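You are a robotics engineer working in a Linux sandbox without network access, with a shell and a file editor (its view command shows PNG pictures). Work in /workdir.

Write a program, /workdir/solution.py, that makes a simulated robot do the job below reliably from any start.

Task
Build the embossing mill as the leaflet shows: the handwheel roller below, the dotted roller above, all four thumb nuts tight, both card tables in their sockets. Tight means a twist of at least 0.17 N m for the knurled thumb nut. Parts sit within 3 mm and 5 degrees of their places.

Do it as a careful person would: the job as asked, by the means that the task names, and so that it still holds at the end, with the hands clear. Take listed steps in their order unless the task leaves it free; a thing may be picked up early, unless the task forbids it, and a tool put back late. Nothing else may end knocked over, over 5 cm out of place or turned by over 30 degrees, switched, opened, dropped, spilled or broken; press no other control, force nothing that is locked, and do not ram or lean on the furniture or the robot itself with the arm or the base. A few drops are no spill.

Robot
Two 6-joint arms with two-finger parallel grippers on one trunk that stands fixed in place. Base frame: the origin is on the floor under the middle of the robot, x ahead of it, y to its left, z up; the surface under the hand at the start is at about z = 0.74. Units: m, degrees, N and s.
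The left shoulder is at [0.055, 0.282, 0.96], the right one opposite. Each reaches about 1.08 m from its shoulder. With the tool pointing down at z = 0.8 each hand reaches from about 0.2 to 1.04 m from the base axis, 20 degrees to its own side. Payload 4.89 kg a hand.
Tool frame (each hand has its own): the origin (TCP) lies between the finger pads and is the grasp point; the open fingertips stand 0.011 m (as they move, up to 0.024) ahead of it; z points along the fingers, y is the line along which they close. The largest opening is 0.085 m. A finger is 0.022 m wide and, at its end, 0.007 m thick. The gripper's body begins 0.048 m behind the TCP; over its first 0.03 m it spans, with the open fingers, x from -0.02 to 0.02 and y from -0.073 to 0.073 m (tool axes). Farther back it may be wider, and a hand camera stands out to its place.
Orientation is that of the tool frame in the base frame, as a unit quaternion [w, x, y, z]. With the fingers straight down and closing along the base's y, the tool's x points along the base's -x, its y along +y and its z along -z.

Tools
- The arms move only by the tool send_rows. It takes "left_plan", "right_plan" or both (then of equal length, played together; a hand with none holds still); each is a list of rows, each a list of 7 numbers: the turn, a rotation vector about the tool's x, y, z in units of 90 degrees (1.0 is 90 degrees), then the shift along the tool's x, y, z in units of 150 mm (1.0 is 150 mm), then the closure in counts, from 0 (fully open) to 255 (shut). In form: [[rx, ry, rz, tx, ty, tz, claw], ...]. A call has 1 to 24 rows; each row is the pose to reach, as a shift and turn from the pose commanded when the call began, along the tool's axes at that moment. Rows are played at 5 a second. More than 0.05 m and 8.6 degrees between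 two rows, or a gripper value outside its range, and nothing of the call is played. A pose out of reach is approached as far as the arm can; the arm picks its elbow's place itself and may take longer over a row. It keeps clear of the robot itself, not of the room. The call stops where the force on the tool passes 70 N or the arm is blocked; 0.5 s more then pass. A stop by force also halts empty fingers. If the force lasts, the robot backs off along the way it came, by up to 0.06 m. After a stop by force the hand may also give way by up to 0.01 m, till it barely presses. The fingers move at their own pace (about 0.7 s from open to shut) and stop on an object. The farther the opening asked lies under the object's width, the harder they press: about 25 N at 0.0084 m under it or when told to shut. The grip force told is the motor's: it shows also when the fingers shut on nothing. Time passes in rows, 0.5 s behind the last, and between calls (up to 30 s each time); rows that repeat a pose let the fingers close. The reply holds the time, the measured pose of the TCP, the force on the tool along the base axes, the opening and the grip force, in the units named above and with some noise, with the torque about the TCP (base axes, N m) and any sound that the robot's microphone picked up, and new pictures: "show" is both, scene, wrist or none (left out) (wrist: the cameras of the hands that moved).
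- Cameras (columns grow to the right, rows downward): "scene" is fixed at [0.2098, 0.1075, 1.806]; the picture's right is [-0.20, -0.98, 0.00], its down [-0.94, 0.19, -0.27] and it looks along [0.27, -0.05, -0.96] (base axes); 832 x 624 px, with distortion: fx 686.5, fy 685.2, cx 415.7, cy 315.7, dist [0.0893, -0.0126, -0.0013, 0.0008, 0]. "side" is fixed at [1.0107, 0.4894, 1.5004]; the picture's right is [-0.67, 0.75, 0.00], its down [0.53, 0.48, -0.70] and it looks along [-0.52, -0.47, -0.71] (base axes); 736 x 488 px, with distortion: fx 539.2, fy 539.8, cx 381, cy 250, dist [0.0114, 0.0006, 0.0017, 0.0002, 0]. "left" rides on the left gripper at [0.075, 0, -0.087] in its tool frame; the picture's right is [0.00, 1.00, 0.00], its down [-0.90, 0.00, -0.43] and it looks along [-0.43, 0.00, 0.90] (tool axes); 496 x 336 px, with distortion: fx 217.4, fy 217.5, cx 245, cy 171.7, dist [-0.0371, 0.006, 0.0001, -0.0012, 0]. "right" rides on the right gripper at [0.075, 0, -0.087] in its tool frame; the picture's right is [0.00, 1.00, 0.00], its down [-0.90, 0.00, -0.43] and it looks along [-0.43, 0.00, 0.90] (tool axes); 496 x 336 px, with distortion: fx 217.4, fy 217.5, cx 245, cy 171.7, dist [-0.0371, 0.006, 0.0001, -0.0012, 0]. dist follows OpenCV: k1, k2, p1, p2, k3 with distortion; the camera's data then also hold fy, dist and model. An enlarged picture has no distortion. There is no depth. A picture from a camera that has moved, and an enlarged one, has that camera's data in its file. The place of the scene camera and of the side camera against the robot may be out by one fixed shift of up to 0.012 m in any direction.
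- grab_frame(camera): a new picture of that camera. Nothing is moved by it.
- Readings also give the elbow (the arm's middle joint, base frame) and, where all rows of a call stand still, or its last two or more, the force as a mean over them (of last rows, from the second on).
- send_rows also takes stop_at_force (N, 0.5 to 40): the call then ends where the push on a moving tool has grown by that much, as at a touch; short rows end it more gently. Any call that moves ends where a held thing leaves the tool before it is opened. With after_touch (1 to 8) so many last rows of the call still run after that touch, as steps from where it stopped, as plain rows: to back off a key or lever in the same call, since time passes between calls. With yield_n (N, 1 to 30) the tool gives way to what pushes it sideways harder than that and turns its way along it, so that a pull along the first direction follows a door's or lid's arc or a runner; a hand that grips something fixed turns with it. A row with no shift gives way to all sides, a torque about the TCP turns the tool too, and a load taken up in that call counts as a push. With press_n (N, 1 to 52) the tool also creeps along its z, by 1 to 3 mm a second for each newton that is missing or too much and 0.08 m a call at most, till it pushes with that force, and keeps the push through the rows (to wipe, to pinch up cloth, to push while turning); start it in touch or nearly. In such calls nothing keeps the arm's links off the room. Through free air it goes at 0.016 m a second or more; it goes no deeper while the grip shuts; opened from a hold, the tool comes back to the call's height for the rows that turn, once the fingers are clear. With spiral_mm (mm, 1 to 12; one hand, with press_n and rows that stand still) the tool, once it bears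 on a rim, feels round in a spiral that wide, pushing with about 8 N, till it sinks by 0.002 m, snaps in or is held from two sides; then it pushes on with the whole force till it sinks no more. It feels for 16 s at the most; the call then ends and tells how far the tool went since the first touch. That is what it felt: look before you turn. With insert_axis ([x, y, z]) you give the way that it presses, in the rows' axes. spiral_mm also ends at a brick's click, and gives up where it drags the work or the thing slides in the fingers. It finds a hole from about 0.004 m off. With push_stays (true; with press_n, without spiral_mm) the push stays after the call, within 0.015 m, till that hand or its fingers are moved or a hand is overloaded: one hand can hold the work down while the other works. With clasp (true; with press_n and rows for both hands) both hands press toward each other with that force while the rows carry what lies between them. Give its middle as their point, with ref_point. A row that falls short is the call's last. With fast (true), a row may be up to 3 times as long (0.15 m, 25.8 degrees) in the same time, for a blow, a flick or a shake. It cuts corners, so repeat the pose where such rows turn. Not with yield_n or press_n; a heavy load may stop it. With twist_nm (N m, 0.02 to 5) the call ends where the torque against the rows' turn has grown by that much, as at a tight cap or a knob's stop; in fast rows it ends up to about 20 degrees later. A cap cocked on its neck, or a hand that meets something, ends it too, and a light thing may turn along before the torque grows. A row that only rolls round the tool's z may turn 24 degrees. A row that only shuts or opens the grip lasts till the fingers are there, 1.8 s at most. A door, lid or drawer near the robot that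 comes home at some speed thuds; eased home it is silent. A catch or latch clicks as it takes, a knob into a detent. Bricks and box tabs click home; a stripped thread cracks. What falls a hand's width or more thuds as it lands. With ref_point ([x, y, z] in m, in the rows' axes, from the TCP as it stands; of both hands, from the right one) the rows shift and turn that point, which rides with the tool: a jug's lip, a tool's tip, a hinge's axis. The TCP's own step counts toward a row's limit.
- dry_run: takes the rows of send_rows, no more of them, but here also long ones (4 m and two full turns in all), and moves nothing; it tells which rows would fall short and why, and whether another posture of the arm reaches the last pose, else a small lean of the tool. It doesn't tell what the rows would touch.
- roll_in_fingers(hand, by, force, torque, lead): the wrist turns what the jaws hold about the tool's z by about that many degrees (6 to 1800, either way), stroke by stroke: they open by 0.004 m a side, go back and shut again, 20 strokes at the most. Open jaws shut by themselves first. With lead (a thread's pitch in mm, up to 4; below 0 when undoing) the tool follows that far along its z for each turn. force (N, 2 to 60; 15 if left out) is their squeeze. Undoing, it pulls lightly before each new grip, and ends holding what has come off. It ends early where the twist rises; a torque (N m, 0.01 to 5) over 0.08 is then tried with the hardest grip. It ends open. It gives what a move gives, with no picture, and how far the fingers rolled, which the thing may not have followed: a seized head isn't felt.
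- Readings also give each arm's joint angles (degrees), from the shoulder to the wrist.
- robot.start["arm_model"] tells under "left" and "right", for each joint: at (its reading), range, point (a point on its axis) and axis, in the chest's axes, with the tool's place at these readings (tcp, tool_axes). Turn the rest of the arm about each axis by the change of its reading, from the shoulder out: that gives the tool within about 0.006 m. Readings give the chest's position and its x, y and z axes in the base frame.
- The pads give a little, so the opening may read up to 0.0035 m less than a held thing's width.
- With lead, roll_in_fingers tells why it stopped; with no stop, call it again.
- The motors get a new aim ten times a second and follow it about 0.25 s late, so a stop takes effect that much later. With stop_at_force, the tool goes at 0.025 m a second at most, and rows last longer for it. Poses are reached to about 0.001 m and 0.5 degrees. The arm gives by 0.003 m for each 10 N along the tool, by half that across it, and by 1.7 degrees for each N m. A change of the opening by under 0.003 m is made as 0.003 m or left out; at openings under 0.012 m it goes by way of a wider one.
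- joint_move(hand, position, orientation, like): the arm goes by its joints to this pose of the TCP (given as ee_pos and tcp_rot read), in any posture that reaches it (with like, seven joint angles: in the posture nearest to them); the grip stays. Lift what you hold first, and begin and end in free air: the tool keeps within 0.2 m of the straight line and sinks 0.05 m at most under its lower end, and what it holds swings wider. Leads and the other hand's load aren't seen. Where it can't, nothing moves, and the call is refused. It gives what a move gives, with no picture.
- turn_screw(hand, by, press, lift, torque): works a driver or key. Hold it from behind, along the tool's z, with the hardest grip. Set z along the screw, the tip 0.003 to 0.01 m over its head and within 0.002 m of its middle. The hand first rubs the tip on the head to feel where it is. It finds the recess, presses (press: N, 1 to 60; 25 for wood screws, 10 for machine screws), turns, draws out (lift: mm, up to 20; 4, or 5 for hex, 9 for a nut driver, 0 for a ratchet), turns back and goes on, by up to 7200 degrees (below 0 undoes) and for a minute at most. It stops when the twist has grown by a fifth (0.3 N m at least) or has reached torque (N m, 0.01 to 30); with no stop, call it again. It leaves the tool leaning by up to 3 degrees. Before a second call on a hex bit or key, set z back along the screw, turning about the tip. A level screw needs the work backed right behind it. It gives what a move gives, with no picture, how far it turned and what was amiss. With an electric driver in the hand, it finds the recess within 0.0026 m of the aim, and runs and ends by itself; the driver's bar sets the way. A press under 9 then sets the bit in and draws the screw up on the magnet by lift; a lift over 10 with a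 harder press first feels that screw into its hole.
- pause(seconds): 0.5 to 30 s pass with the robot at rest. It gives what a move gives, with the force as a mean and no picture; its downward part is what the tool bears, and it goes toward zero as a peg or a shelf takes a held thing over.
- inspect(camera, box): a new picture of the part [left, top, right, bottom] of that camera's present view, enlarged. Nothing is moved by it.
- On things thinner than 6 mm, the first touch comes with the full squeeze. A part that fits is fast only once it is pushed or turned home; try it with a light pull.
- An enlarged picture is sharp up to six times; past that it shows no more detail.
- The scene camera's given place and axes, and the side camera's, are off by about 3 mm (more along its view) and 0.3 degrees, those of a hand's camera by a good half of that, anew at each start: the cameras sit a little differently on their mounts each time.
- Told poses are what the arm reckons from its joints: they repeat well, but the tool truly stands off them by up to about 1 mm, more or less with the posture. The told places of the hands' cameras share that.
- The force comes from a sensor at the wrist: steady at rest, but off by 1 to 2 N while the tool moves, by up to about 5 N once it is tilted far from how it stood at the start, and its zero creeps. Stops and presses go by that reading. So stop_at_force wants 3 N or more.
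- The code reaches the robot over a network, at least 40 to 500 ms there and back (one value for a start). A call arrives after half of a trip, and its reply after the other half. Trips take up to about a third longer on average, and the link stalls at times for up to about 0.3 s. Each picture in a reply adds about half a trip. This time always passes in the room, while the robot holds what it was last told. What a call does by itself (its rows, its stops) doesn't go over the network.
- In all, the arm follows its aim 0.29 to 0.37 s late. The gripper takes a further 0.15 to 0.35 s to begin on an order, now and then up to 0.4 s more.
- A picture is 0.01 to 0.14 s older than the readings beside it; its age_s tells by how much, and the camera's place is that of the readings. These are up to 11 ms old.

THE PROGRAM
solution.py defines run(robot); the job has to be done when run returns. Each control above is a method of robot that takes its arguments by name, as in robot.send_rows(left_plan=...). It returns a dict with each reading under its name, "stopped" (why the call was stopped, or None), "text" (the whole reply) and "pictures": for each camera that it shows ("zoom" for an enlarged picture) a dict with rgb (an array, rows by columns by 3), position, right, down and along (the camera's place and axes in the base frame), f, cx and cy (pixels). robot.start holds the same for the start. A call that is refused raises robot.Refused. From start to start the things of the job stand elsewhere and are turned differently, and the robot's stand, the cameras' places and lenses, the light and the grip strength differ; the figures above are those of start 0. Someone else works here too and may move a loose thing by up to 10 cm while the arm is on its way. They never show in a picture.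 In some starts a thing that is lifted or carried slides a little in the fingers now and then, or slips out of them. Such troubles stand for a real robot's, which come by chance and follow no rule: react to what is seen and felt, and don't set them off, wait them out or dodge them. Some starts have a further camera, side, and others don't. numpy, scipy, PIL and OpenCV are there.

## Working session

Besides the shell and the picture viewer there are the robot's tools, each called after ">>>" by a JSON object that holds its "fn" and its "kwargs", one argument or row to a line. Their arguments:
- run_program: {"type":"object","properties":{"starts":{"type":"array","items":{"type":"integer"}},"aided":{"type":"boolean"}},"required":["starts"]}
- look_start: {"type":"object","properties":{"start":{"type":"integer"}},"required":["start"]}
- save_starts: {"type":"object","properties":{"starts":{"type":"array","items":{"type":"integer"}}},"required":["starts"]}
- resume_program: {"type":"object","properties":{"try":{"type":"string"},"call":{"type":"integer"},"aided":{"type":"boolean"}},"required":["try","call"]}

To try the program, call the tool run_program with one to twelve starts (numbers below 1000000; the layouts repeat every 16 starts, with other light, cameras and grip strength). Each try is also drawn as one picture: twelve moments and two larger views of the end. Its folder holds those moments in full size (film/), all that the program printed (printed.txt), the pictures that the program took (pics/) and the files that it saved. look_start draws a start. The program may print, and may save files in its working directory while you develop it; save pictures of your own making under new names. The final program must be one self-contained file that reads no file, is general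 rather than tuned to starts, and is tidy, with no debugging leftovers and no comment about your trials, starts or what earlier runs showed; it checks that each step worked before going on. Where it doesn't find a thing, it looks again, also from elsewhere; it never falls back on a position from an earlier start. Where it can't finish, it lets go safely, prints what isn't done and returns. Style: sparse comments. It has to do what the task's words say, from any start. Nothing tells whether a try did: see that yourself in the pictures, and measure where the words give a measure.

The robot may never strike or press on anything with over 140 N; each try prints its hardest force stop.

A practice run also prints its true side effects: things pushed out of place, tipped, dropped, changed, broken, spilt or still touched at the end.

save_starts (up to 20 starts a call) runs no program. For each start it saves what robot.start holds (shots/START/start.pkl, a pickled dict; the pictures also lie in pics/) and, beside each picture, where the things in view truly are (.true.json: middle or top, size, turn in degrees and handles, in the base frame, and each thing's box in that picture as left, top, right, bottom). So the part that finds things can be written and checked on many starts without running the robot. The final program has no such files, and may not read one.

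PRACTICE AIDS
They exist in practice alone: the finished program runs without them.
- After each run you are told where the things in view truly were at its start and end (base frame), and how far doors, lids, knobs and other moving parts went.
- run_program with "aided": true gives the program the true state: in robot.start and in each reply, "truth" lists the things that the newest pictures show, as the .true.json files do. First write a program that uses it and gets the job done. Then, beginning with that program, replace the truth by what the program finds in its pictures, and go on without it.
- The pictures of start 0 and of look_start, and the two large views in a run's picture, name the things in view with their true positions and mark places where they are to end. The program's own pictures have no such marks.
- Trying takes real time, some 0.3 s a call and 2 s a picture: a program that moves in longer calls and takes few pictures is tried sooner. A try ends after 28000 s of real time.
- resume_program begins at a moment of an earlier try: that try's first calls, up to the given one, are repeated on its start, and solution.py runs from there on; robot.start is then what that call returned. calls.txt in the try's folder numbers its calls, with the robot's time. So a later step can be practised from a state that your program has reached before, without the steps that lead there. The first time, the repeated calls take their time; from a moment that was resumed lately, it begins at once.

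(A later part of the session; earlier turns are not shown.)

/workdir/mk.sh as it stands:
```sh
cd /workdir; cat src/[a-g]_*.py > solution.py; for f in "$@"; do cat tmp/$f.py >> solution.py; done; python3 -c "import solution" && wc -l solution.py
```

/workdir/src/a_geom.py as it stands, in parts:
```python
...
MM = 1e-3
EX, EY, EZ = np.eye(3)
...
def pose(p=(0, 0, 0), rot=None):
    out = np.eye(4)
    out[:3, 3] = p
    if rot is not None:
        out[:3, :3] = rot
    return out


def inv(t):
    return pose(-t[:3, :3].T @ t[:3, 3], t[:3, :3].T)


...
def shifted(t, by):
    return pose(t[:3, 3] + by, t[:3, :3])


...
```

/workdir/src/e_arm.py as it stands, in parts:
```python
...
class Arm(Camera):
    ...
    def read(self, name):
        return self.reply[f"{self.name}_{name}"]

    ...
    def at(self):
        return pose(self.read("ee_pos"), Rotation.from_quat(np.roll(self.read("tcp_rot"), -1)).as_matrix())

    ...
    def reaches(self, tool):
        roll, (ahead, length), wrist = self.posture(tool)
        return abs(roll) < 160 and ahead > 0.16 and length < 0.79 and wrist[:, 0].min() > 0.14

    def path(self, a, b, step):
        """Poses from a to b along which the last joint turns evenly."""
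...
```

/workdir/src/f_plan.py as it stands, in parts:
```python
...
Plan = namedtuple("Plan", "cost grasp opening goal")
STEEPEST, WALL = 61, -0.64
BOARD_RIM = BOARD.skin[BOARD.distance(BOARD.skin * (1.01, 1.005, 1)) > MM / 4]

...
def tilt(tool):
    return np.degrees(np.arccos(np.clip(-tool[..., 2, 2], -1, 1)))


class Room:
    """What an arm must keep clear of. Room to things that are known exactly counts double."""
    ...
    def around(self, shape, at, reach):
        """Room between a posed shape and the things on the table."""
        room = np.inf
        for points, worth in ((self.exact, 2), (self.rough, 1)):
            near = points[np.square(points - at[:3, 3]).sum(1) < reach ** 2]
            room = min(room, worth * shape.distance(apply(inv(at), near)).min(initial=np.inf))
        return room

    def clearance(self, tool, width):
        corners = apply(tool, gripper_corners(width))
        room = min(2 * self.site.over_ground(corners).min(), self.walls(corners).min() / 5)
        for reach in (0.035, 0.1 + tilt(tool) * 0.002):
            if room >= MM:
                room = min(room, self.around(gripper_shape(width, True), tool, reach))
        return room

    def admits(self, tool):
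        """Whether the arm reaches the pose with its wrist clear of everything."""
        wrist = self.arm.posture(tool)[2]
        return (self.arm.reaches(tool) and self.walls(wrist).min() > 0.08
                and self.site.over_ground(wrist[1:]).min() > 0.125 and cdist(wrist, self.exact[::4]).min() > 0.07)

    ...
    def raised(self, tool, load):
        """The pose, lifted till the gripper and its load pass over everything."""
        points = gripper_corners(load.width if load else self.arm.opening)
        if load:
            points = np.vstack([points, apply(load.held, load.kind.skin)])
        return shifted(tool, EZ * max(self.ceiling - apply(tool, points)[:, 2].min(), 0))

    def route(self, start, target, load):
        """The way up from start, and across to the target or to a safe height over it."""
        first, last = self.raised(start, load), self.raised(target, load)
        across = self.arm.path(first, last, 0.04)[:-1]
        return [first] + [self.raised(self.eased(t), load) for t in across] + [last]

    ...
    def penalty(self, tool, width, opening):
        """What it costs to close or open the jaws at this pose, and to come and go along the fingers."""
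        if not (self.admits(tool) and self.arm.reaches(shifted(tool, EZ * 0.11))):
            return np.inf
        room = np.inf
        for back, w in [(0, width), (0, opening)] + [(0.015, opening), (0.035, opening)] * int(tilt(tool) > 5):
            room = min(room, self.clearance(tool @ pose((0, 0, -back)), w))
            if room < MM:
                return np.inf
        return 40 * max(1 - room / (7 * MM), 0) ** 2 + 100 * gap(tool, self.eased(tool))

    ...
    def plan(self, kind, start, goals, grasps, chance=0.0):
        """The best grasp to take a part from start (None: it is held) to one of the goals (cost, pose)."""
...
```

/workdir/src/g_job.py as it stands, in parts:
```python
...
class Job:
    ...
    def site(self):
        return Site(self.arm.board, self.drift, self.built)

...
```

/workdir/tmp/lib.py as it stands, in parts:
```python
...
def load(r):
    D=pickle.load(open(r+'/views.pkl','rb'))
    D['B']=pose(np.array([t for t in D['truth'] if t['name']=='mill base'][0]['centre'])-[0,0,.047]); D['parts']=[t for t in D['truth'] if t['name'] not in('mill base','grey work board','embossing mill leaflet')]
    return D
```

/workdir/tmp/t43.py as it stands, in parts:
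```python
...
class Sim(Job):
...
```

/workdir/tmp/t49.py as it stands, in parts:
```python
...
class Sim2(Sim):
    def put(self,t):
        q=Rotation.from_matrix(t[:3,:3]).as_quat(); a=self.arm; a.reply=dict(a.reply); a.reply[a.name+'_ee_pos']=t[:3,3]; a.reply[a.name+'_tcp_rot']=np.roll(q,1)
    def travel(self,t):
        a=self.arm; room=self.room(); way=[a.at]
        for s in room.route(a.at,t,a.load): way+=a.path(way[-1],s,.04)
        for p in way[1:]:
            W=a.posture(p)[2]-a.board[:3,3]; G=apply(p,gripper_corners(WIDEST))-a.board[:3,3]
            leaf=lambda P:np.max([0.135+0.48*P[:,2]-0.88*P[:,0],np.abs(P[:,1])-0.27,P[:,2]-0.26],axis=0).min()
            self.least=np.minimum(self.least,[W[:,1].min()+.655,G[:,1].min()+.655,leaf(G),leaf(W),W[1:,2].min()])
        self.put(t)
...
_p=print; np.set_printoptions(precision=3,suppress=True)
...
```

```bash
cd /workdir && cat tmp/t49.py; echo ------; cat tmp/t43.py; echo -----; cat tmp/ex_mix.py
```

```text
"""planning on made-up layouts, following the routes: least room to the wall and the leaflet"""
exec(open('tmp/t43.py').read().rsplit('if __name__',1)[0])
class Sim2(Sim):
    def put(self,t):
        q=Rotation.from_matrix(t[:3,:3]).as_quat(); a=self.arm; a.reply=dict(a.reply); a.reply[a.name+'_ee_pos']=t[:3,3]; a.reply[a.name+'_tcp_rot']=np.roll(q,1)
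    def travel(self,t):
        a=self.arm; room=self.room(); way=[a.at]
        for s in room.route(a.at,t,a.load): way+=a.path(way[-1],s,.04)
        for p in way[1:]:
            W=a.posture(p)[2]-a.board[:3,3]; G=apply(p,gripper_corners(WIDEST))-a.board[:3,3]
            leaf=lambda P:np.max([0.135+0.48*P[:,2]-0.88*P[:,0],np.abs(P[:,1])-0.27,P[:,2]-0.26],axis=0).min()
            self.least=np.minimum(self.least,[W[:,1].min()+.655,G[:,1].min()+.655,leaf(G),leaf(W),W[1:,2].min()])
        self.put(t)
    park=Job.park
    def pick(self,part,plan):
        self.travel(part.at@plan.grasp.at@pose((0,0,-.045))); self.put(part.at@plan.grasp.at); Sim.pick(self,part,plan)
    def insert(self,goal):
        self.travel(self.site.base@goal@inv(self.arm.load.held)); self.arm.load=None; self.put(self.arm.at@pose((0,0,-.035)))
_p=print; np.set_printoptions(precision=3,suppress=True)
for seed in range(int(sys.argv[1]),int(sys.argv[2])):
    base,parts=made(seed); job=Sim2(R); job.notes=[]; job.loose=list(parts); t0=time.time(); job.least=np.ones(5)
    for a in job.arms: a.board=base
    print=lambda *a:job.notes.append(a[0][:30])
    try:
        for k in KINDS: job.fit_all(k)
        end='ok'
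    except Trouble as e:
        end='FAIL '+str(e)+''.join(f" {(p.at[:3,3]-base[:3,3]).round(3)} up{p.at[2,:3].round(1)}" for p in job.loose if p.kind is k)
    _p(seed,base[:2,3],end,job.least,' '.join(f"{k}x{len(list(g))}".replace('x1','') for k,g in itertools.groupby(job.notes))[:150],f"{time.time()-t0:.0f}s",flush=True)
------
"""planning only, on made-up layouts: t43.py FROM TO"""
import sys,pickle,time
exec(''.join(open(f).read() for f in sorted(__import__('glob').glob('src/[a-g]_*.py'))))
class R:
    class Refused(Exception): pass
    start=pickle.load(open('shots/0/start.pkl','rb'))
def made(seed):
    g=np.random.default_rng(seed); base=pose((g.choice([.432,.482,.532,.582,.632,.682,.732],p=[.04,.25,.2,.27,.08,.12,.04]),g.choice([-.06,-.01,.04,.09],p=[.04,.12,.76,.08]),.749)); site=Site(base); parts=[]
    def put(kind,rot,xs,ys):
        for _ in range(3000):
            r=turn(EZ,g.uniform(0,360) if kind.axis!=1 else g.choice([0,180])+g.normal(0,15))@rot
            at=pose(base[:3,3]+(g.uniform(*xs),g.uniform(*ys),.05),r); sk=apply(at,kind.skin); low=sk[:,2]<sk[:,2].min()+.008
            h=site.over_ground(sk); at[2,3]-=h.min(); sk=apply(at,kind.skin)
            if at[0,3]<.23 or np.ptp(h[low]-sk[low,2])>.012: continue
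            if np.ptp(h[low]-sk[low,2])>.001:
                fits=[]
                for a in range(0,360,15):
                  for t in (6,10,14,20):
                    c=pose(at[:3,3],turn(turn(EZ,a)@EX,t)@r); c[2,3]-=site.over_ground(apply(c,kind.skin)).min(); fits.append(c)
                at=min(fits+[at],key=lambda c:c[2,3]); sk=apply(at,kind.skin)
            flat=lambda s,a:cdist(sk[::2,:2],apply(a,s.skin)[::2,:2]).min()
            if abs(at[1,3]-base[1,3])<.09 and abs(at[0,3]-base[0,3])<.07: continue
            if min([flat(s,a) for s,a in site.solids]+[flat(p.kind.shape,p.at) for p in parts])>GAP:
                return parts.append(Part(kind,kind.squared(at),.6))
        raise SystemExit('no room')
    I=np.eye(3); parts.append(Part(KINDS[3],base@pose((-.145,.115,.026)),.6))
    if g.random()<.65: parts.append(Part(KINDS[1],base@pose((-.145,-.115,.026)),.6))
    else: put(KINDS[1],I,(-.22,-.1),(-.25,.25))
    for s in (1,-1):
        put(TABLE,I if g.random()<.92 else TABLE.rests[g.integers(1,len(TABLE.rests))],(-.2,.12),(s*.18,s*.42)[::s])
        for k in (KINDS[0],KINDS[2],KINDS[4]): put(k,I if g.random()<.88 else k.rests[g.integers(1,len(k.rests))],(-.26,.12),(0,s*.42)[::s])
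    for s in (1,-1,1,-1): put(NUT,I if g.random()<.93 else NUT.rests[g.integers(1,4)],(-.25,.12),(0,s*.4)[::s])
    return base,parts
GAP=float(__import__("os").environ.get("GAP",.012))
Arm.could=lambda self,*w:True
class Sim(Job):
    def note(self,t): self.notes.append(t)
    def travel(self,t): pass
    def park(self): pass
    def feel_load(self): pass
    def clear_hand(self): pass
    def search(self,kind,troubles): self.doubts=[]; self.note('T')
    def finish(self,kind,slot): self.built.append((kind,slot))
    def insert(self,goal): self.arm.load=None
    def examine(self,rough):
        return rough if self.look(rough.at[:3,3],(.04,.04,0)) else self.note('nolook') 
    def pick(self,part,plan):
        self.arm.load=Load(part.kind,inv(plan.grasp.at),plan.grasp.width); self.loose=[p for p in self.loose if p is not part]
    def lay_down(self,goal,above=0):
        k=self.arm.load.kind; self.note('lay:'+k.name[:5]); self.arm.load=None
        up=goal[2,:3]; self.loose.append(Part(k,k.squared(shifted(goal,-4*MM*EZ)),1.0))
Arm.tiles=lambda self,*a:[1]
if __name__=='__main__':
  _p=print
  for seed in range(int(sys.argv[1]),int(sys.argv[2])):
    base,parts=made(seed); job=Sim(R); job.notes=[]; job.loose=list(parts); t0=time.time()
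    for a in job.arms: a.board=base
    print=lambda *a:None
    try:
        for k in KINDS: job.fit_all(k)
        end='ok'
    except Trouble as e:
        end='FAIL '+str(e)+''.join(f" {(p.at[:3,3]-base[:3,3]).round(3)} up{p.at[2,:3].round(1)}" for p in job.loose if p.kind is k)
    _p(seed,base[:2,3],end,' '.join(f"{k}x{len(list(g))}".replace('x1','') if 1 else '' for k,g in itertools.groupby(job.notes))[:150],f"{time.time()-t0:.0f}s",flush=True)
-----


import os, re
SETS = [('table_flip', 'nut_side'), ('nut_flip', 'cap_side'), ('nut_side', 'nut_side', 'lower_side'), ('cap_side', 'dotted_off', 'wheel_off'),
        ('nut_flip', 'lower_under'), ('table_side', 'table_side', 'spacer_side'), ('lower_side', 'cap_flip'), ('nut_under', 'nut_flip')]
NAMES = dict(lower=0, wheel=1, spacer=2, dotted=3, cap=4, nut=5, table=6)


def put(job, part, how, rng):
    kind = part.kind
    for part in job.approach(part):
        if how == 'under':
            goals = [(0, job.site.base @ pose((x, -0.103 - np.abs(kind.skin[:, 1]).max(), 0.004 - kind.skin[:, 2].min()), turn(EZ, a)))
                     for x in (0.004,) for a in (range(0, 360, 15) if kind is NUT else (0, 180))]
        else:
            want = dict(side=lambda z: abs(z) < 0.5, flip=lambda z: z < -0.9, off=lambda z: True)[how]
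            goals = [(40 * rng.random() * (how != 'side') + (c if how == 'side' else 0), g) for c, g in job.room().spots(kind) if want(g[2, 2])]
        plan = job.room(part).plan(kind, part.at, goals, kind.grasps) if goals else None
        if plan:
            job.pick(part, plan)
            job.travel(plan.goal @ inv(job.arm.load.held))
            job.feel_load()
            job.lay_down(plan.goal)
            return job.loose[-1]
    raise Trouble('no way')


_fit_all = Job.fit_all


def mixed(job, kind):
    if kind is KINDS[0]:
        m = re.search(r'start(\d+)', os.getcwd())
        n = int(m.group(1)) if m else int(abs(job.scene.wide.eye[0]) * 1e4)
        rng, used = np.random.default_rng(n), []
        for what in SETS[n % 8]:
            name, how = what.split('_')
            try:
                parts = [p for p in job.sure(KINDS[NAMES[name]]) if p.at[2, 2] > 0.95 and all(gap(p.at, u.at) > 0.03 for u in used)]
                part = parts[rng.integers(len(parts))]
                for step in ('side', 'flip') if how == 'flip' else (how,):
                    part = put(job, part, step, rng)
                used.append(part)
                print('mixed', what, show(part.at))
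            except (Trouble, ValueError) as why:
                print('not mixed', what, why)
                job.clear_hand()
                job.survey()
        log('MIXED')
        job.loose, job.doubts, job.cleared = [], [], []
        job.survey()
    _fit_all(job, kind)


Job.fit_all = mixed
```

```bash
cd /workdir && awk '$2>=600 && $2<=660' runs/022_start252/log.txt | cut -c1-210 | head -40; python3 - <<'E'
import json,glob
for f in sorted(glob.glob('shots/*/pics/*scene*.true.json'))[:1]:
    print(f); print(open(f).read()[:1500])
E
```

```text
 272    610     - send r 2 {'press_n': 10, 'spiral_mm': 3} [ -0.9 -73.7  59.1] z[  0.3   0.2 -57.3] h2.3 w78.3 g29 [ 2.2  6.5 11.3]  the right tool went since the first touch: [-0.0007, -0.0024, -0.002]
 272    610    = lower True cpu 0.1
 273    612    - send r 1  [ -0.8 -74.   58.9] z[  0.4   0.3 -57.3] h2.7 w85.3 g0 [ 0.3 -0.4  0. ] 
 274    614    - send r 4  [ -2.8 -76.6  88.6] z[ -0.3   0.2 -57.3] h3.8 w85.3 g0 [ 0.3 -0.2 -0.4] 
 275    615   - send r 2  [ -2.7 -76.6 118.6] z[ -0.3   0.2 -57.3] h3.8 w85.3 g0 [ 0.1 -0.1  0.2] 
 276    616   - send r 2  [ -2.8 -76.5 118.5] z[ -0.4   0.1 -57.3] h3.8 w85.3 g0 [-0.1 -0.3  0. ] 
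 276    616   seen_in_place spacer block [  0. -70.  51.]
 277    616      fit settled s0.83 d[-0.6 -0.6  1.3] a1.1
 277    616      fit settled s0.83 d[-0.6 -0.6 -1.7] a1.1
 277    616      fit settled s0.83 d[-0.6 -0.6 -1.7] a1.1
 277    616      fit settled s0.83 d[-0.6 -0.6 -1.7] a1.1
 277    616   = seen_in_place True cpu 0.2
 277    616  fit_one spacer block 0.0000
 277    616   examine <spacer block [-256.4  -58.6    2.7] z[57.1  5.3 -0.6] h66.6 s0.46>
 279    620    - send r 7  [-208.9 -107.9  144.6] z[-11.5  11.6 -54.9] h45.2 w85.3 g0 [ 0.2 -0.7  0.4] 
 281    623    - send r 7  [-275.8  -40.2  159.4] z[ 12.2 -12.4 -54.6] h44.7 w85.3 g0 [ 0.9  0.3 -0.8] 
 282    623      identified <spacer block [-257.1  -56.7    2.2] z[57.1  5.1 -0. ] h-66.7 s0.73>
 282    623   = examine <spacer block [-257.1  -56.7    2.2] z[57.1  5.1 -0. ] h-66.7 s0.73> cpu 3.4
 282    623   plan spacer block [-257.1  -56.7    2.2] z[57.1  5.1 -0. ] h-66.7 . . 0.0000
 283    623   = plan <cost 39 w78/85 at[ 0.  11.2 11.2] tilt45 goal [-0.  70.4 51. ] z[-0.   0.  57.3] h90.1> cpu 0.8
 283    623   pick <spacer block [-257.1  -56.7    2.2] z[57.1  5.1 -0. ] h-66.7 s0.73> <cost 39 w78/85 at[ 0.  11.2 11.2] tilt45 goal [-0.  70.4 51. ] z[-0.   0.  57.3] h90.1>
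 284    632    - send r 18  [-213.8  -52.6  122.6] z[-40.3  -3.5 -40.6] h95.2 w85.3 g0 [ 0.9 -0.6  1.3] 
 285    634    - send r 3  [-214.5  -53.3   45. ] z[-40.6  -3.9 -40.3] h95.2 w85.3 g0 [ 1.2 -0.6  1.6] 
 286    634      fit pick s0.71 d[ 0.4 -0.1  0.3] a0.1
 287    637    - send r 10 {'stop_at_force': 6} [-245.2  -56.2   13.3] z[-40.4  -3.3 -40.5] h94.8 w85.3 g0 [ 1.3 -0.7  1.4] 
 288    638    - send r 1  [-245.1  -56.2   13.4] z[-40.4  -3.3 -40.5] h94.8 w78.0 g29 [ 1.2 -0.9  1.5] 
 289    640    - send r 5 {'stop_at_force': 18} [-245.1  -56.2   28.8] z[-40.4  -3.3 -40.5] h94.8 w78.0 g29 [ 1.6 -0.7  0. ] 
 289    640   insert [ 0. 70. 51.]
 290    642    - send r 5  [-245.5  -55.8  128.5] z[-40.3  -3.3 -40.6] h94.8 w68.4 g0 [ 0.9 -0.6  0.9] stopped in row 5 (right hand): the held thing left the tool; the commanded pose is now the heard: thud
 290    642    TROUBLE insert stopped in row 5 (right hand): the held thing left the tool; the commanded pose is now the measured one
 290    642   TROUBLE fit_one stopped in row 5 (right hand): the held thing left the tool; the commanded pose is now the measured one
 290    642  clear_hand
 291    644   - send r 1  [-245.4  -55.8  128.4] z[-40.4  -3.3 -40.5] h94.8 w85.3 g0 [ 1.3 -1.   0.8] 
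 292    646   - send r 4  [-220.8  -53.5  153.3] z[-40.4  -3.3 -40.5] h94.8 w85.3 g0 [ 1.2 -0.6  1.1] 
 292    646  search spacer block 1
 292    646   search_mill spacer block
 294    649    - send r 9  [ 69.4  -0.9 204.1] z[-16.5   0.1 -54.9] h90.1 w85.3 g0 [ 0.  -0.9  0.4] 
 297    652    - send r 6  [-36.    0.2 213.9] z[ 17.5  -0.2 -54.5] h89.5 w85.3 g0 [ 0.4  0.6 -1. ] 
 299    652      fit settled s0.03 d[ 0.4  0.3 -4.6] a0.4
 299    652      fit settled s0.09 d[ 5.6 -2.8 -2.1] a23.8
shots/0/pics/000_scene.true.json
{"time_s": 0.0, "things": [{"name": "lower bearing block", "centre": [0.677, 0.022, 0.759], "size": [0.02, 0.078, 0.02], "yaw": 172.0, "tilt": 0, "foot_top_z": [0.749, 0.769], "box": [383, 195, 432, 214]}, {"name": "lower bearing block", "centre": [0.54, -0.353, 0.756], "size": [0.02, 0.078, 0.02], "yaw": 112.0, "tilt": 15, "foot_top_z": [0.74, 0.772], "box": [630, 212, 675, 262]}, {"name": "spacer block", "centre": [0.593, 0.213, 0.762], "size": [0.02, 0.078, 0.026], "yaw": -64.0, "tilt": 0, "foot_top_z": [0.749, 0.775], "box": [279, 249, 320, 298]}, {"name": "spacer block", "centre": [0.387, 0.04, 0.762], "size": [0.02, 0.078, 0.026], "yaw": 85.0, "tilt": 0, "foot_top_z": [0.749, 0.775], "box": [424, 349, 444, 404]}, {"name": "bearing cap", "centre": [0.539, 0.379, 0.757], "size": [0.02, 0.078, 0.016], "yaw": 54.0, "tilt": 0, "foot_top_z": [0.749, 0.765], "box": [180, 301, 218, 353]}, {"name": "bearing cap", "centre": [0.453, -0.225, 0.757], "size": [0.02, 0.078, 0.016], "yaw": 71.0, "tilt": 0, "foot_top_z": [0.749, 0.765], "box": [580, 277, 599, 329]}, {"name": "handwheel roller", "centre": [0.437, -0.091, 0.775], "size": [0.196, 0.046, 0.046], "yaw": -90.0, "tilt": 0, "foot_top_z": [0.752, 0.798], "box": [447, 300, 577, 344]}, {"name": "dotted roller",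 "centre": [0.437, 0.155, 0.775], "size": [0.164, 0.026, 0.026], "yaw": -90.0, "tilt": 0, "foot_top_z": [0.762, 0.788], "box": [299, 343, 406, 374]}, {"name": "card table", "centre": [0.623, 0.417, 0.772], "size": [0.112, 0.
```

```bash
cd /workdir && cp -r src tmp/src_ctx8 && python3 - <<'E'
p='src/f_plan.py'; s=open(p).read()
s=s.replace('''STEEPEST, WALL = 61, -0.64
''','''STEEPEST, WALL, FRONT_EDGE = 61, -0.64, -0.26
''')
s=s.replace('''    def route(self, start, target, load):
        """The way up from start, and across to the target or to a safe height over it."""
        first, last = self.raised(start, load), self.raised(target, load)
''','''    def rising(self, start, load):
        """Where the way up ends: right above, or farther in where a load would hang by the table's edge."""
        def free(tool):
            room = min(self.clearance(tool, load.width), self.around(load.kind.shape, tool @ load.held, 0.15))
            return room > 4 * MM and self.admits(tool)

        above, board = self.raised(start, load), self.site.board
        inward = FRONT_EDGE + 0.11 - (inv(board) @ start @ load.held)[0, 3] if load else 0
        ends = [shifted(above, board[:3, 0] * shift) for shift in np.arange(inward, 0.015, -0.03)]
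        return next((end for end in ends if all(map(free, self.arm.path(start, end, 0.008)))), above)

    def route(self, start, target, load):
        """The way up from start, and across to the target or to a safe height over it."""
        first, last = self.rising(start, load), self.raised(target, load)
''')
s=s.replace('''        if not (self.admits(tool) and self.arm.reaches(shifted(tool, EZ * 0.11))):
            return np.inf
''','''        if not (self.admits(tool) and self.arm.reaches(shifted(tool, EZ * 0.11))):
            return np.inf
        if tilt(tool) > 5 and not self.admits(tool @ pose((0, 0, -0.045))):
            return np.inf
''')
open(p,'w').write(s)
E
cat > tmp/t50.py <<'E'
"""the inward rise on made-up layouts"""
exec(open('tmp/t49.py').read().rsplit('_p=print',1)[0])
_r=Room.rising; stats=[]
def rising(self,start,load):
    t0=time.time(); out=_r(self,start,load)
    if load and sys._getframe(2).f_code.co_name=='travel':
        x=(inv(self.site.board)@start@load.held)[0,3]
        if x<-.165: _p('   ',load.kind.name,round(x,3),'->',round((inv(self.site.board)@out@load.held)[0,3],3),f'{time.time()-t0:.2f}s')
    return out
Room.rising=rising
def pick(self,part,plan):
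    self.travel(part.at@plan.grasp.at@pose((0,0,-.045))); self.put(shifted(part.at@plan.grasp.at,EZ*.015)); Sim.pick(self,part,plan)
Sim2.pick=pick
exec('_p=print'+open('tmp/t49.py').read().rsplit('_p=print',1)[1])
E
export OMP_NUM_THREADS=1; (for s in 119 140 331; do python3 tmp/t49.py $s $((s+1)); done > tmp/o1.txt 2>&1 &) ; timeout 500 python3 tmp/t50.py 400 408 2>&1 | head -60; cat tmp/o1.txt
```

```text
    lower block -0.224 -> -0.15 0.06s
    handwheel roller -0.217 -> -0.217 0.05s
    bearing cap -0.182 -> -0.15 0.07s
400 [0.482 0.04 ] ok [0.1   0.105 0.032 0.097 0.213] lay:beari 33s
    lower block -0.196 -> -0.15 0.07s
    spacer block -0.243 -> -0.15 0.18s
    thumb nut -0.227 -> -0.15 0.07s
401 [0.582 0.04 ] ok [0.121 0.157 0.026 0.123 0.246] lay:space 24s
    spacer block -0.234 -> -0.15 0.07s
    thumb nut -0.172 -> -0.15 0.08s
    thumb nut -0.217 -> -0.15 0.09s
    thumb nut -0.207 -> -0.15 0.07s
    card table -0.19 -> -0.15 0.05s
402 [0.482 0.04 ] ok [0.129 0.197 0.037 0.094 0.232]  35s
    spacer block -0.178 -> -0.15 0.04s
    bearing cap -0.223 -> -0.15 0.05s
    thumb nut -0.201 -> -0.15 0.07s
    thumb nut -0.17 -> -0.15 0.06s
403 [0.482 0.09 ] ok [0.113 0.163 0.061 0.137 0.274]  45s
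    spacer block -0.178 -> -0.15 0.06s
    bearing cap -0.201 -> -0.15 0.05s
    thumb nut -0.192 -> -0.15 0.05s
404 [0.532 0.04 ] ok [0.117 0.158 0.036 0.108 0.206] lay:thumb 48s
    handwheel roller -0.208 -> -0.15 0.05s
    thumb nut -0.225 -> -0.15 0.06s
405 [0.682 0.04 ] ok [0.139 0.189 0.044 0.105 0.281]  28s
    handwheel roller -0.207 -> -0.15 0.12s
    spacer block -0.251 -> -0.15 0.06s
    thumb nut -0.244 -> -0.15 0.08s
406 [ 0.482 -0.01 ] ok [0.141 0.2   0.029 0.102 0.257]  38s
    handwheel roller -0.197 -> -0.15 0.05s
    spacer block -0.184 -> -0.15 0.04s
    bearing cap -0.174 -> -0.15 0.04s
    thumb nut -0.226 -> -0.15 0.07s
407 [0.482 0.04 ] ok [0.133 0.176 0.035 0.1   0.203] lay:lowerx2 38s
119 [0.682 0.04 ] ok [0.129 0.18  0.051 0.126 0.173] lay:thumb 39s
140 [0.582 0.04 ] ok [0.095 0.16  0.026 0.098 0.177] lay:bearix2 45s
331 [0.532 0.04 ] ok [0.101 0.121 0.041 0.158 0.207] lay:beari 26s
```

```bash
cd /workdir && grep -n "def rising" -A12 src/f_plan.py && grep -n "0.045" src/*.py && sed -n '120,160p' tmp/dev.py && ./mk.sh dev && pgrep -fa "tmp/t" | head; df -h /workdir | tail -1
```

```text
69:    def rising(self, start, load):
70-        """Where the way up ends: right above, or farther in where a load would hang by the table's edge."""
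71-        def free(tool):
72-            room = min(self.clearance(tool, load.width), self.around(load.kind.shape, tool @ load.held, 0.15))
73-            return room > 4 * MM and self.admits(tool)
74-
75-        above, board = self.raised(start, load), self.site.board
76-        inward = FRONT_EDGE + 0.11 - (inv(board) @ start @ load.held)[0, 3] if load else 0
77-        ends = [shifted(above, board[:3, 0] * shift) for shift in np.arange(inward, 0.015, -0.03)]
78-        return next((end for end in ends if all(map(free, self.arm.path(start, end, 0.008)))), above)
79-
80-    def route(self, start, target, load):
81-        """The way up from start, and across to the target or to a safe height over it."""
src/f_plan.py:95:        if tilt(tool) > 5 and not self.admits(tool @ pose((0, 0, -0.045))):
src/g_job.py:132:        middle = self.arm.board[:3, 3] + (-0.045, 0, 0.012)
src/g_job.py:210:        before = part.at @ plan.grasp.at @ pose((0, 0, -0.045))
        print(traceback.format_exc()[-500:])
    finally:
        DEV['log'].flush()
        if DEV['log'] is not sys.stdout:
            pickle.dump(dict(start=robot.start, calls=DEV['rec'].calls), open('rec.pkl', 'wb'))
        print('clock', DEV['rec'].clock, 'calls', len(DEV['rec'].calls))


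class Abort(BaseException):
    pass


_search, _sight, _identify = Job.search, Job.sight_base, identify


def _limited(self, *a):
    DEV['n'] = DEV.get('n', 0) + 1
    if DEV['n'] > LIMIT:
        raise Abort('too many troubles')
    return _search(self, *a)


def _sighted(self, views, covers):
    base = _sight(self, views, covers)
    DEV['sup'] = np.round(support(views, BASE, base, self.site.covers()[1:] + covers), 2).tolist()
    return base


def identify(*a):
    out = _identify(*a)
    log('  identified', brief(out))
    return out


Job.search, Job.sight_base = _limited, _sighted
LIMIT = 20
1868 solution.py
/dev/vda        252G  3.6G   78G   5% /
```

```bash
cd /workdir && python3 - <<'E'
p='src/f_plan.py'; s=open(p).read()
s=s.replace('''STEEPEST, WALL, FRONT_EDGE = 61, -0.64, -0.26
''','''STEEPEST, WALL, FRONT_EDGE, BACKED_OFF = 61, -0.64, -0.26, pose((0, 0, -0.045))
''')
s=s.replace('''        if not (self.admits(tool) and self.arm.reaches(shifted(tool, EZ * 0.11))):
            return np.inf
        if tilt(tool) > 5 and not self.admits(tool @ pose((0, 0, -0.045))):
            return np.inf
''','''        if not (self.admits(tool) and self.admits(tool @ BACKED_OFF) and self.arm.reaches(shifted(tool, EZ * 0.11))):
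            return np.inf
''')
open(p,'w').write(s)
p='src/g_job.py'; s=open(p).read()
s=s.replace("plan.grasp.at @ pose((0, 0, -0.045))","plan.grasp.at @ BACKED_OFF")
open(p,'w').write(s)
E
./mk.sh dev && awk 'length>120' src/*.py | head
```

```text
1866 solution.py
```

>>> {"fn": "run_program", "kwargs": {
  "starts": [252,256,258,260,262,264,266,270]
}}

```text
start 252: the program ran to its end; ended at 1689 s after 810 calls; force stops 0; side effects: none; picture: runs/023_start252/film.png
truly, at the start (base frame, m): lower bearing block middle [0.571, 0.205, 0.759], turned -179.0 degrees; lower bearing block middle [0.46, -0.18, 0.759], turned 173.0 degrees; spacer block middle [0.275, -0.017, 0.75], turned 9.0 degrees; spacer block middle [0.515, -0.188, 0.762], turned 26.0 degrees; bearing cap middle [0.502, 0.24, 0.757], turned -90.0 degrees; bearing cap middle [0.436, -0.284, 0.757], turned 104.0 degrees; handwheel roller middle [0.33, 0.199, 0.767], turned 90.0 degrees; dotted roller middle [0.387, 0.155, 0.775], turned -90.0 degrees; card table middle [0.6, 0.353, 0.772], turned -117.0 degrees; card table middle [0.328, -0.154, 0.772], turned -44.0 degrees; knurled thumb nut middle [0.446, 0.336, 0.755], turned -37.0 degrees; knurled thumb nut middle [0.43, 0.23, 0.755], turned 150.0 degrees; knurled thumb nut middle [0.387, -0.041, 0.755], turned 91.0 degrees; knurled thumb nut middle [0.632, -0.234, 0.755], turned -96.0 degrees; embossing mill leaflet middle [0.772, 0.106, 0.873], turned -87.0 degrees; mill base middle [0.532, 0.04, 0.796], turned -90.0 degrees
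truly, at the end (base frame, m): lower bearing block middle [0.532, 0.11, 0.776], turned -90.0 degrees; lower bearing block middle [0.531, -0.03, 0.776], turned 90.0 degrees; spacer block middle [0.532, 0.11, 0.8], turned -90.0 degrees; spacer block middle [0.531, -0.03, 0.8], turned -90.0 degrees; bearing cap middle [0.532, 0.111, 0.821], turned -90.0 degrees; bearing cap middle [0.532, -0.03, 0.821], turned 89.0 degrees; handwheel roller middle [0.531, 0.024, 0.786], turned -90.0 degrees; dotted roller middle [0.531, 0.041, 0.812], turned -90.0 degrees; card table middle [0.489, 0.04, 0.79], turned -91.0 degrees; card table middle [0.573, 0.04, 0.79], turned -91.0 degrees; knurled thumb nut middle [0.56, 0.11, 0.835], turned -51.0 degrees; knurled thumb nut middle [0.504, 0.11, 0.835], turned 138.0 degrees; knurled thumb nut middle [0.559, -0.03, 0.835], turned 138.0 degrees; knurled thumb nut middle [0.503, -0.03, 0.835], turned -111.0 degrees
the bearing cap has moved; trying again
stopped in row 5 (right hand): the held thing left the tool; the commanded pose is now the measured one; trying again
stopped in row 5 (left hand): the held thing left the tool; the commanded pose is now the measured one; trying again
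all parts are fitted and the nuts are tight
clock 1688.8 calls 810

start 256: the program ran to its end; ended at 1455 s after 770 calls; force stops 0; side effects: none; picture: runs/023_start256/film.png
truly, at the start (base frame, m): lower bearing block middle [0.677, 0.022, 0.759], turned 172.0 degrees; lower bearing block middle [0.54, -0.353, 0.756], turned 112.0 degrees; spacer block middle [0.593, 0.213, 0.762], turned -64.0 degrees; spacer block middle [0.387, 0.04, 0.762], turned 85.0 degrees; bearing cap middle [0.539, 0.379, 0.757], turned 54.0 degrees; bearing cap middle [0.453, -0.225, 0.757], turned 71.0 degrees; handwheel roller middle [0.437, -0.091, 0.775], turned -90.0 degrees; dotted roller middle [0.437, 0.155, 0.775], turned -90.0 degrees; card table middle [0.623, 0.417, 0.772], turned -85.0 degrees; card table middle [0.636, -0.257, 0.772], turned -93.0 degrees; knurled thumb nut middle [0.567, 0.298, 0.755], turned -166.0 degrees; knurled thumb nut middle [0.683, 0.276, 0.755], turned 77.0 degrees; knurled thumb nut middle [0.51, 0.192, 0.755], turned -136.0 degrees; knurled thumb nut middle [0.694, -0.207, 0.751], turned 165.0 degrees; mill base middle [0.582, 0.04, 0.796], turned -90.0 degrees; embossing mill leaflet middle [0.851, 0.039, 0.873], turned -83.0 degrees
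truly, at the end (base frame, m): lower bearing block middle [0.582, 0.109, 0.776], turned 90.0 degrees; lower bearing block middle [0.582, -0.031, 0.776], turned -90.0 degrees; spacer block middle [0.582, 0.11, 0.8], turned 90.0 degrees; spacer block middle [0.582, -0.031, 0.8], turned 90.0 degrees; bearing cap middle [0.582, 0.11, 0.821], turned 90.0 degrees; bearing cap middle [0.582, -0.031, 0.821], turned 90.0 degrees; handwheel roller middle [0.582, 0.023, 0.786], turned -90.0 degrees; dotted roller middle [0.582, 0.039, 0.812], turned -90.0 degrees; card table middle [0.54, 0.04, 0.79], turned -90.0 degrees; card table middle [0.624, 0.039, 0.79], turned -90.0 degrees; knurled thumb nut middle [0.554, -0.03, 0.835], turned 161.0 degrees; knurled thumb nut middle [0.61, 0.11, 0.835], turned 64.0 degrees; knurled thumb nut middle [0.554, 0.11, 0.835], turned -146.0 degrees; knurled thumb nut middle [0.61, -0.03, 0.835], turned 157.0 degrees
the spacer block has moved; trying again
the dotted roller doesn't go into its place; trying again
no thumb nut is to be seen; trying again
the card table has slid in the fingers; trying again
all parts are fitted and the nuts are tight
clock 1455.3 calls 770

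start 258: the program ran to its end; ended at 1604 s after 692 calls; force stops 0; side effects: none; picture: runs/023_start258/film.png
truly, at the start (base frame, m): lower bearing block middle [0.677, 0.386, 0.759], turned -165.0 degrees; lower bearing block middle [0.621, -0.141, 0.759], turned 9.0 degrees; spacer block middle [0.332, 0.149, 0.75], turned -3.0 degrees; spacer block middle [0.559, 0.166, 0.762], turned -77.0 degrees; bearing cap middle [0.562, 0.281, 0.757], turned -98.0 degrees; bearing cap middle [0.467, -0.272, 0.757], turned 52.0 degrees; handwheel roller middle [0.374, -0.179, 0.767], turned -78.0 degrees; dotted roller middle [0.437, 0.155, 0.775], turned -90.0 degrees; card table middle [0.502, 0.359, 0.772], turned 12.0 degrees; card table middle [0.575, -0.319, 0.772], turned 96.0 degrees; knurled thumb nut middle [0.472, 0.262, 0.755], turned 8.0 degrees; knurled thumb nut middle [0.484, 0.085, 0.755], turned 41.0 degrees; knurled thumb nut middle [0.662, -0.35, 0.749], turned 116.0 degrees; knurled thumb nut middle [0.396, 0.051, 0.755], turned 19.0 degrees; mill base middle [0.582, 0.04, 0.796], turned -90.0 degrees; grey work board middle [0.522, 0.04, 0.759], turned -90.0 degrees
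truly, at the end (base frame, m): lower bearing block middle [0.581, 0.11, 0.776], turned -91.0 degrees; lower bearing block middle [0.58, -0.03, 0.776], turned 89.0 degrees; spacer block middle [0.579, -0.03, 0.8], turned 89.0 degrees; spacer block middle [0.581, 0.111, 0.8], turned -91.0 degrees; bearing cap middle [0.581, 0.11, 0.821], turned -90.0 degrees; bearing cap middle [0.579, -0.03, 0.821], turned 89.0 degrees; handwheel roller middle [0.58, 0.025, 0.786], turned -91.0 degrees; dotted roller middle [0.58, 0.039, 0.812], turned 89.0 degrees; card table middle [0.623, 0.039, 0.79], turned 89.0 degrees; card table middle [0.538, 0.04, 0.79], turned 89.0 degrees; knurled thumb nut middle [0.554, 0.111, 0.835], turned -6.0 degrees; knurled thumb nut middle [0.61, 0.11, 0.835], turned 29.0 degrees; knurled thumb nut middle [0.608, -0.03, 0.835], turned -176.0 degrees; knurled thumb nut middle [0.552, -0.029, 0.835], turned -52.0 degrees; embossing mill leaflet middle [0.835, 0.003, 0.873], turned -88.0 degrees
the bearing cap has moved; trying again
stopped in row 5 (left hand): the held thing left the tool; the commanded pose is now the measured one; trying again
all parts are fitted and the nuts are tight
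clock 1603.9 calls 692

start 260: the program ran to its end; ended at 1135 s after 600 calls; force stops 0; side effects: none; picture: runs/023_start260/film.png
truly, at the start (base frame, m): lower bearing block middle [0.393, 0.32, 0.759], turned -64.0 degrees; lower bearing block middle [0.511, -0.248, 0.759], turned 8.0 degrees; spacer block middle [0.502, 0.451, 0.75], turned 83.0 degrees; spacer block middle [0.477, -0.127, 0.762], turned -166.0 degrees; bearing cap middle [0.326, 0.205, 0.757], turned 168.0 degrees; bearing cap middle [0.445, -0.305, 0.757], turned 10.0 degrees; handwheel roller middle [0.331, 0.02, 0.767], turned 87.0 degrees; dotted roller middle [0.387, 0.155, 0.775], turned -90.0 degrees; card table middle [0.499, 0.271, 0.772], turned 60.0 degrees; card table middle [0.33, -0.194, 0.772], turned -1.0 degrees; knurled thumb nut middle [0.428, 0.127, 0.755], turned -120.0 degrees; knurled thumb nut middle [0.647, 0.386, 0.749], turned 7.0 degrees; knurled thumb nut middle [0.632, -0.245, 0.755], turned -158.0 degrees; knurled thumb nut middle [0.418, -0.071, 0.755], turned 30.0 degrees; mill base middle [0.532, 0.04, 0.796], turned -90.0 degrees; grey work board middle [0.472, 0.04, 0.759], turned -90.0 degrees
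truly, at the end (base frame, m): lower bearing block middle [0.531, 0.109, 0.776], turned -90.0 degrees; lower bearing block middle [0.531, -0.031, 0.776], turned 90.0 degrees; spacer block middle [0.532, 0.109, 0.8], turned 90.0 degrees; spacer block middle [0.532, -0.031, 0.8], turned 90.0 degrees; bearing cap middle [0.532, 0.11, 0.821], turned -90.0 degrees; bearing cap middle [0.531, -0.031, 0.821], turned 90.0 degrees; handwheel roller middle [0.532, 0.023, 0.786], turned -90.0 degrees; dotted roller middle [0.532, 0.039, 0.812], turned -90.0 degrees; card table middle [0.49, 0.04, 0.79], turned 90.0 degrees; card table middle [0.574, 0.039, 0.79], turned -90.0 degrees; knurled thumb nut middle [0.504, 0.109, 0.835], turned -127.0 degrees; knurled thumb nut middle [0.56, 0.109, 0.835], turned 1.0 degrees; knurled thumb nut middle [0.504, -0.031, 0.835], turned -158.0 degrees; knurled thumb nut middle [0.56, -0.031, 0.835], turned 15.0 degrees; embossing mill leaflet middle [0.797, 0.006, 0.873], turned -79.0 degrees
all parts are fitted and the nuts are tight
clock 1134.9 calls 600

start 262: the program ran to its end; ended at 1150 s after 620 calls; force stops 0; side effects: none; picture: runs/023_start262/film.png
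truly, at the start (base frame, m): lower bearing block middle [0.479, 0.205, 0.759], turned 4.0 degrees; lower bearing block middle [0.619, -0.216, 0.759], turned 116.0 degrees; spacer block middle [0.693, 0.307, 0.761], turned -98.0 degrees; spacer block middle [0.594, -0.353, 0.76], turned -44.0 degrees; bearing cap middle [0.385, 0.157, 0.757], turned -1.0 degrees; bearing cap middle [0.536, -0.119, 0.757], turned -147.0 degrees; handwheel roller middle [0.437, -0.091, 0.775], turned -90.0 degrees; dotted roller middle [0.437, 0.155, 0.775], turned -90.0 degrees; card table middle [0.559, 0.437, 0.769], turned -112.0 degrees; card table middle [0.471, -0.263, 0.772], turned 161.0 degrees; knurled thumb nut middle [0.391, 0.049, 0.755], turned -89.0 degrees; knurled thumb nut middle [0.677, 0.079, 0.755], turned -56.0 degrees; knurled thumb nut middle [0.361, -0.037, 0.755], turned -119.0 degrees; knurled thumb nut middle [0.699, -0.236, 0.746], turned 45.0 degrees; mill base middle [0.582, 0.04, 0.796], turned -90.0 degrees; embossing mill leaflet middle [0.808, 0.026, 0.873], turned -92.0 degrees
truly, at the end (base frame, m): lower bearing block middle [0.582, 0.111, 0.776], turned -90.0 degrees; lower bearing block middle [0.582, -0.029, 0.776], turned 90.0 degrees; spacer block middle [0.582, 0.111, 0.8], turned -89.0 degrees; spacer block middle [0.582, -0.029, 0.8], turned 90.0 degrees; bearing cap middle [0.582, 0.112, 0.821], turned -90.0 degrees; bearing cap middle [0.582, -0.029, 0.821], turned 89.0 degrees; handwheel roller middle [0.582, 0.025, 0.786], turned -90.0 degrees; dotted roller middle [0.582, 0.04, 0.812], turned -90.0 degrees; card table middle [0.54, 0.041, 0.79], turned -90.0 degrees; card table middle [0.624, 0.041, 0.79], turned 90.0 degrees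; knurled thumb nut middle [0.554, 0.111, 0.835], turned -105.0 degrees; knurled thumb nut middle [0.61, -0.029, 0.835], turned -66.0 degrees; knurled thumb nut middle [0.61, 0.111, 0.835], turned -116.0 degrees; knurled thumb nut middle [0.554, -0.029, 0.835], turned 36.0 degrees
the card table has moved; trying again
all parts are fitted and the nuts are tight
clock 1149.9 calls 620

start 264: the program ran to its end; ended at 1437 s after 715 calls; force stops 0; side effects: none; picture: runs/023_start264/film.png
truly, at the start (base frame, m): lower bearing block middle [0.332, 0.101, 0.759], turned 1.0 degrees; lower bearing block middle [0.489, -0.351, 0.75], turned -91.0 degrees; spacer block middle [0.528, 0.401, 0.762], turned 17.0 degrees; spacer block middle [0.618, -0.109, 0.762], turned -174.0 degrees; bearing cap middle [0.652, 0.357, 0.754], turned 139.0 degrees; bearing cap middle [0.459, -0.246, 0.757], turned -166.0 degrees; handwheel roller middle [0.329, -0.134, 0.767], turned -77.0 degrees; dotted roller middle [0.387, 0.155, 0.775], turned -90.0 degrees; card table middle [0.505, 0.282, 0.772], turned 107.0 degrees; card table middle [0.604, -0.282, 0.772], turned 104.0 degrees; knurled thumb nut middle [0.441, 0.184, 0.755], turned -46.0 degrees; knurled thumb nut middle [0.337, 0.202, 0.755], turned 129.0 degrees; knurled thumb nut middle [0.413, 0.044, 0.755], turned -39.0 degrees; knurled thumb nut middle [0.542, -0.215, 0.755], turned -81.0 degrees; mill base middle [0.532, 0.04, 0.796], turned -90.0 degrees; grey work board middle [0.472, 0.04, 0.759], turned -90.0 degrees
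truly, at the end (base frame, m): lower bearing block middle [0.532, 0.111, 0.776], turned 90.0 degrees; lower bearing block middle [0.532, -0.029, 0.776], turned -90.0 degrees; spacer block middle [0.532, 0.111, 0.8], turned 90.0 degrees; spacer block middle [0.532, -0.029, 0.8], turned 90.0 degrees; bearing cap middle [0.532, 0.111, 0.821], turned 90.0 degrees; bearing cap middle [0.532, -0.03, 0.821], turned 90.0 degrees; handwheel roller middle [0.532, 0.023, 0.786], turned -90.0 degrees; dotted roller middle [0.532, 0.04, 0.812], turned -90.0 degrees; card table middle [0.574, 0.041, 0.79], turned 90.0 degrees; card table middle [0.49, 0.041, 0.79], turned 90.0 degrees; knurled thumb nut middle [0.504, 0.111, 0.835], turned -65.0 degrees; knurled thumb nut middle [0.56, 0.111, 0.835], turned 86.0 degrees; knurled thumb nut middle [0.56, -0.029, 0.835], turned -53.0 degrees; knurled thumb nut middle [0.504, -0.029, 0.835], turned -70.0 degrees; embossing mill leaflet middle [0.789, -0.037, 0.873], turned -88.0 degrees
the bearing cap has moved; trying again
stopped in row 5 (right hand): the held thing left the tool; the commanded pose is now the measured one; trying again
stopped in row 4 (left hand): the held thing left the tool; the commanded pose is now the measured one; trying again
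all parts are fitted and the nuts are tight
clock 1436.8 calls 715

start 266: the program ran to its end; ended at 3817 s after 1584 calls; force stops 0; side effects: none; picture: runs/023_start266/film.png
truly, at the start (base frame, m): lower bearing block middle [0.252, 0.135, 0.758], turned -135.0 degrees; lower bearing block middle [0.41, -0.21, 0.759], turned -2.0 degrees; spacer block middle [0.351, 0.303, 0.762], turned 68.0 degrees; spacer block middle [0.253, -0.135, 0.762], turned -49.0 degrees; bearing cap middle [0.577, 0.281, 0.757], turned -82.0 degrees; bearing cap middle [0.482, -0.166, 0.757], turned -63.0 degrees; handwheel roller middle [0.337, -0.091, 0.775], turned -90.0 degrees; dotted roller middle [0.337, 0.155, 0.775], turned -90.0 degrees; card table middle [0.564, 0.388, 0.772], turned -18.0 degrees; card table middle [0.526, -0.352, 0.77], turned -52.0 degrees; knurled thumb nut middle [0.444, -0.076, 0.755], turned 97.0 degrees; knurled thumb nut middle [0.406, 0.225, 0.755], turned -92.0 degrees; knurled thumb nut middle [0.343, -0.251, 0.755], turned -57.0 degrees; knurled thumb nut middle [0.382, 0.082, 0.755], turned -98.0 degrees; embossing mill leaflet middle [0.706, -0.021, 0.873], turned -92.0 degrees; mill base middle [0.482, 0.04, 0.796], turned -90.0 degrees
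truly, at the end (base frame, m): lower bearing block middle [0.481, 0.11, 0.776], turned -90.0 degrees; lower bearing block middle [0.482, -0.03, 0.776], turned -90.0 degrees; spacer block middle [0.482, 0.111, 0.8], turned 90.0 degrees; spacer block middle [0.482, -0.03, 0.8], turned -90.0 degrees; bearing cap middle [0.481, 0.111, 0.821], turned -90.0 degrees; bearing cap middle [0.482, -0.03, 0.821], turned -90.0 degrees; handwheel roller middle [0.481, 0.024, 0.786], turned -90.0 degrees; dotted roller middle [0.482, 0.04, 0.812], turned -90.0 degrees; card table middle [0.44, 0.04, 0.79], turned -90.0 degrees; card table middle [0.526, -0.354, 0.77], turned -51.0 degrees; knurled thumb nut middle [0.454, -0.03, 0.835], turned 41.0 degrees; knurled thumb nut middle [0.51, 0.11, 0.835], turned -108.0 degrees; knurled thumb nut middle [0.51, -0.03, 0.835], turned -67.0 degrees; knurled thumb nut middle [0.454, 0.11, 0.835], turned -114.0 degrees; grey work board middle [0.422, 0.04, 0.759], turned -90.0 degrees; mill base middle [0.482, 0.04, 0.796], turned -90.0 degrees
the card table isn't where it seemed to be; trying again
the card table isn't where it seemed to be; trying again
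the card table isn't where it seemed to be; trying again
the card table isn't where it seemed to be; trying again
the card table isn't where it seemed to be; trying again
the card table isn't where it seemed to be; trying again
the card table isn't where it seemed to be; trying again
the card table isn't where it seemed to be; trying again
the card table isn't where it seemed to be; trying again
the card table isn't where it seemed to be; trying again
the card table isn't where it seemed to be; trying again
the card table isn't where it seemed to be; trying again
the card table isn't where it seemed to be; trying again
the card table isn't where it seemed to be; trying again
the card table isn't where it seemed to be; trying again
the card table isn't where it seemed to be; trying again
the card table isn't where it seemed to be; trying again
the card table isn't where it seemed to be; trying again
the card table isn't where it seemed to be; trying again
the card table isn't where it seemed to be; trying again
the card table isn't where it seemed to be; trying again
Traceback (most recent call last):
  File "solution.py", line 1828, in run
    _run(DEV['rec'])
    ~~~~^^^^^^^^^^^^
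  File "solution.py", line 1707, in run
    step()
    ~~~~^^
  File "solution.py", line 1695, in build
    self.fit_all(kind)
    ~~~~~~~~~~~~^^^^^^
  File "solution.py", line 1669, in fit_all
    self.search(kind, troubles)
    ~~~~~~~~~~~^^^^^^^^^^^^^^^^
  File "solution.py", line 1849, in _limited
    raise Abort('too many troubles')
<run_path>.Abort: too many troubles

clock 3816.5 calls 1584

start 270: the program ran to its end; ended at 1111 s after 604 calls; force stops 0; side effects: none; picture: runs/023_start270/film.png
truly, at the start (base frame, m): lower bearing block middle [0.412, 0.274, 0.759], turned 86.0 degrees; lower bearing block middle [0.365, -0.268, 0.759], turned -146.0 degrees; spacer block middle [0.51, 0.201, 0.762], turned -52.0 degrees; spacer block middle [0.429, -0.123, 0.762], turned -46.0 degrees; bearing cap middle [0.463, 0.448, 0.75], turned -149.0 degrees; bearing cap middle [0.338, 0.049, 0.757], turned -88.0 degrees; handwheel roller middle [0.337, -0.091, 0.775], turned -90.0 degrees; dotted roller middle [0.337, 0.155, 0.775], turned -90.0 degrees; card table middle [0.497, 0.365, 0.772], turned 0.0 degrees; card table middle [0.489, -0.261, 0.772], turned 36.0 degrees; knurled thumb nut middle [0.601, 0.362, 0.746], turned -136.0 degrees; knurled thumb nut middle [0.38, 0.352, 0.755], turned -45.0 degrees; knurled thumb nut middle [0.381, 0.135, 0.755], turned -136.0 degrees; knurled thumb nut middle [0.577, -0.126, 0.755], turned -115.0 degrees; embossing mill leaflet middle [0.744, 0.062, 0.873], turned -88.0 degrees
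truly, at the end (base frame, m): lower bearing block middle [0.482, 0.111, 0.776], turned 90.0 degrees; lower bearing block middle [0.482, -0.03, 0.776], turned -90.0 degrees; spacer block middle [0.481, 0.111, 0.8], turned -90.0 degrees; spacer block middle [0.482, -0.03, 0.8], turned -90.0 degrees; bearing cap middle [0.482, -0.03, 0.821], turned -90.0 degrees; bearing cap middle [0.482, 0.111, 0.821], turned -90.0 degrees; handwheel roller middle [0.482, 0.023, 0.786], turned -90.0 degrees; dotted roller middle [0.482, 0.041, 0.812], turned -90.0 degrees; card table middle [0.44, 0.041, 0.79], turned 90.0 degrees; card table middle [0.524, 0.041, 0.79], turned 90.0 degrees; knurled thumb nut middle [0.51, -0.03, 0.835], turned -143.0 degrees; knurled thumb nut middle [0.454, 0.11, 0.835], turned -55.0 degrees; knurled thumb nut middle [0.51, 0.11, 0.835], turned -155.0 degrees; knurled thumb nut middle [0.454, -0.03, 0.835], turned -129.0 degrees
all parts are fitted and the nuts are tight
clock 1110.8 calls 604
```

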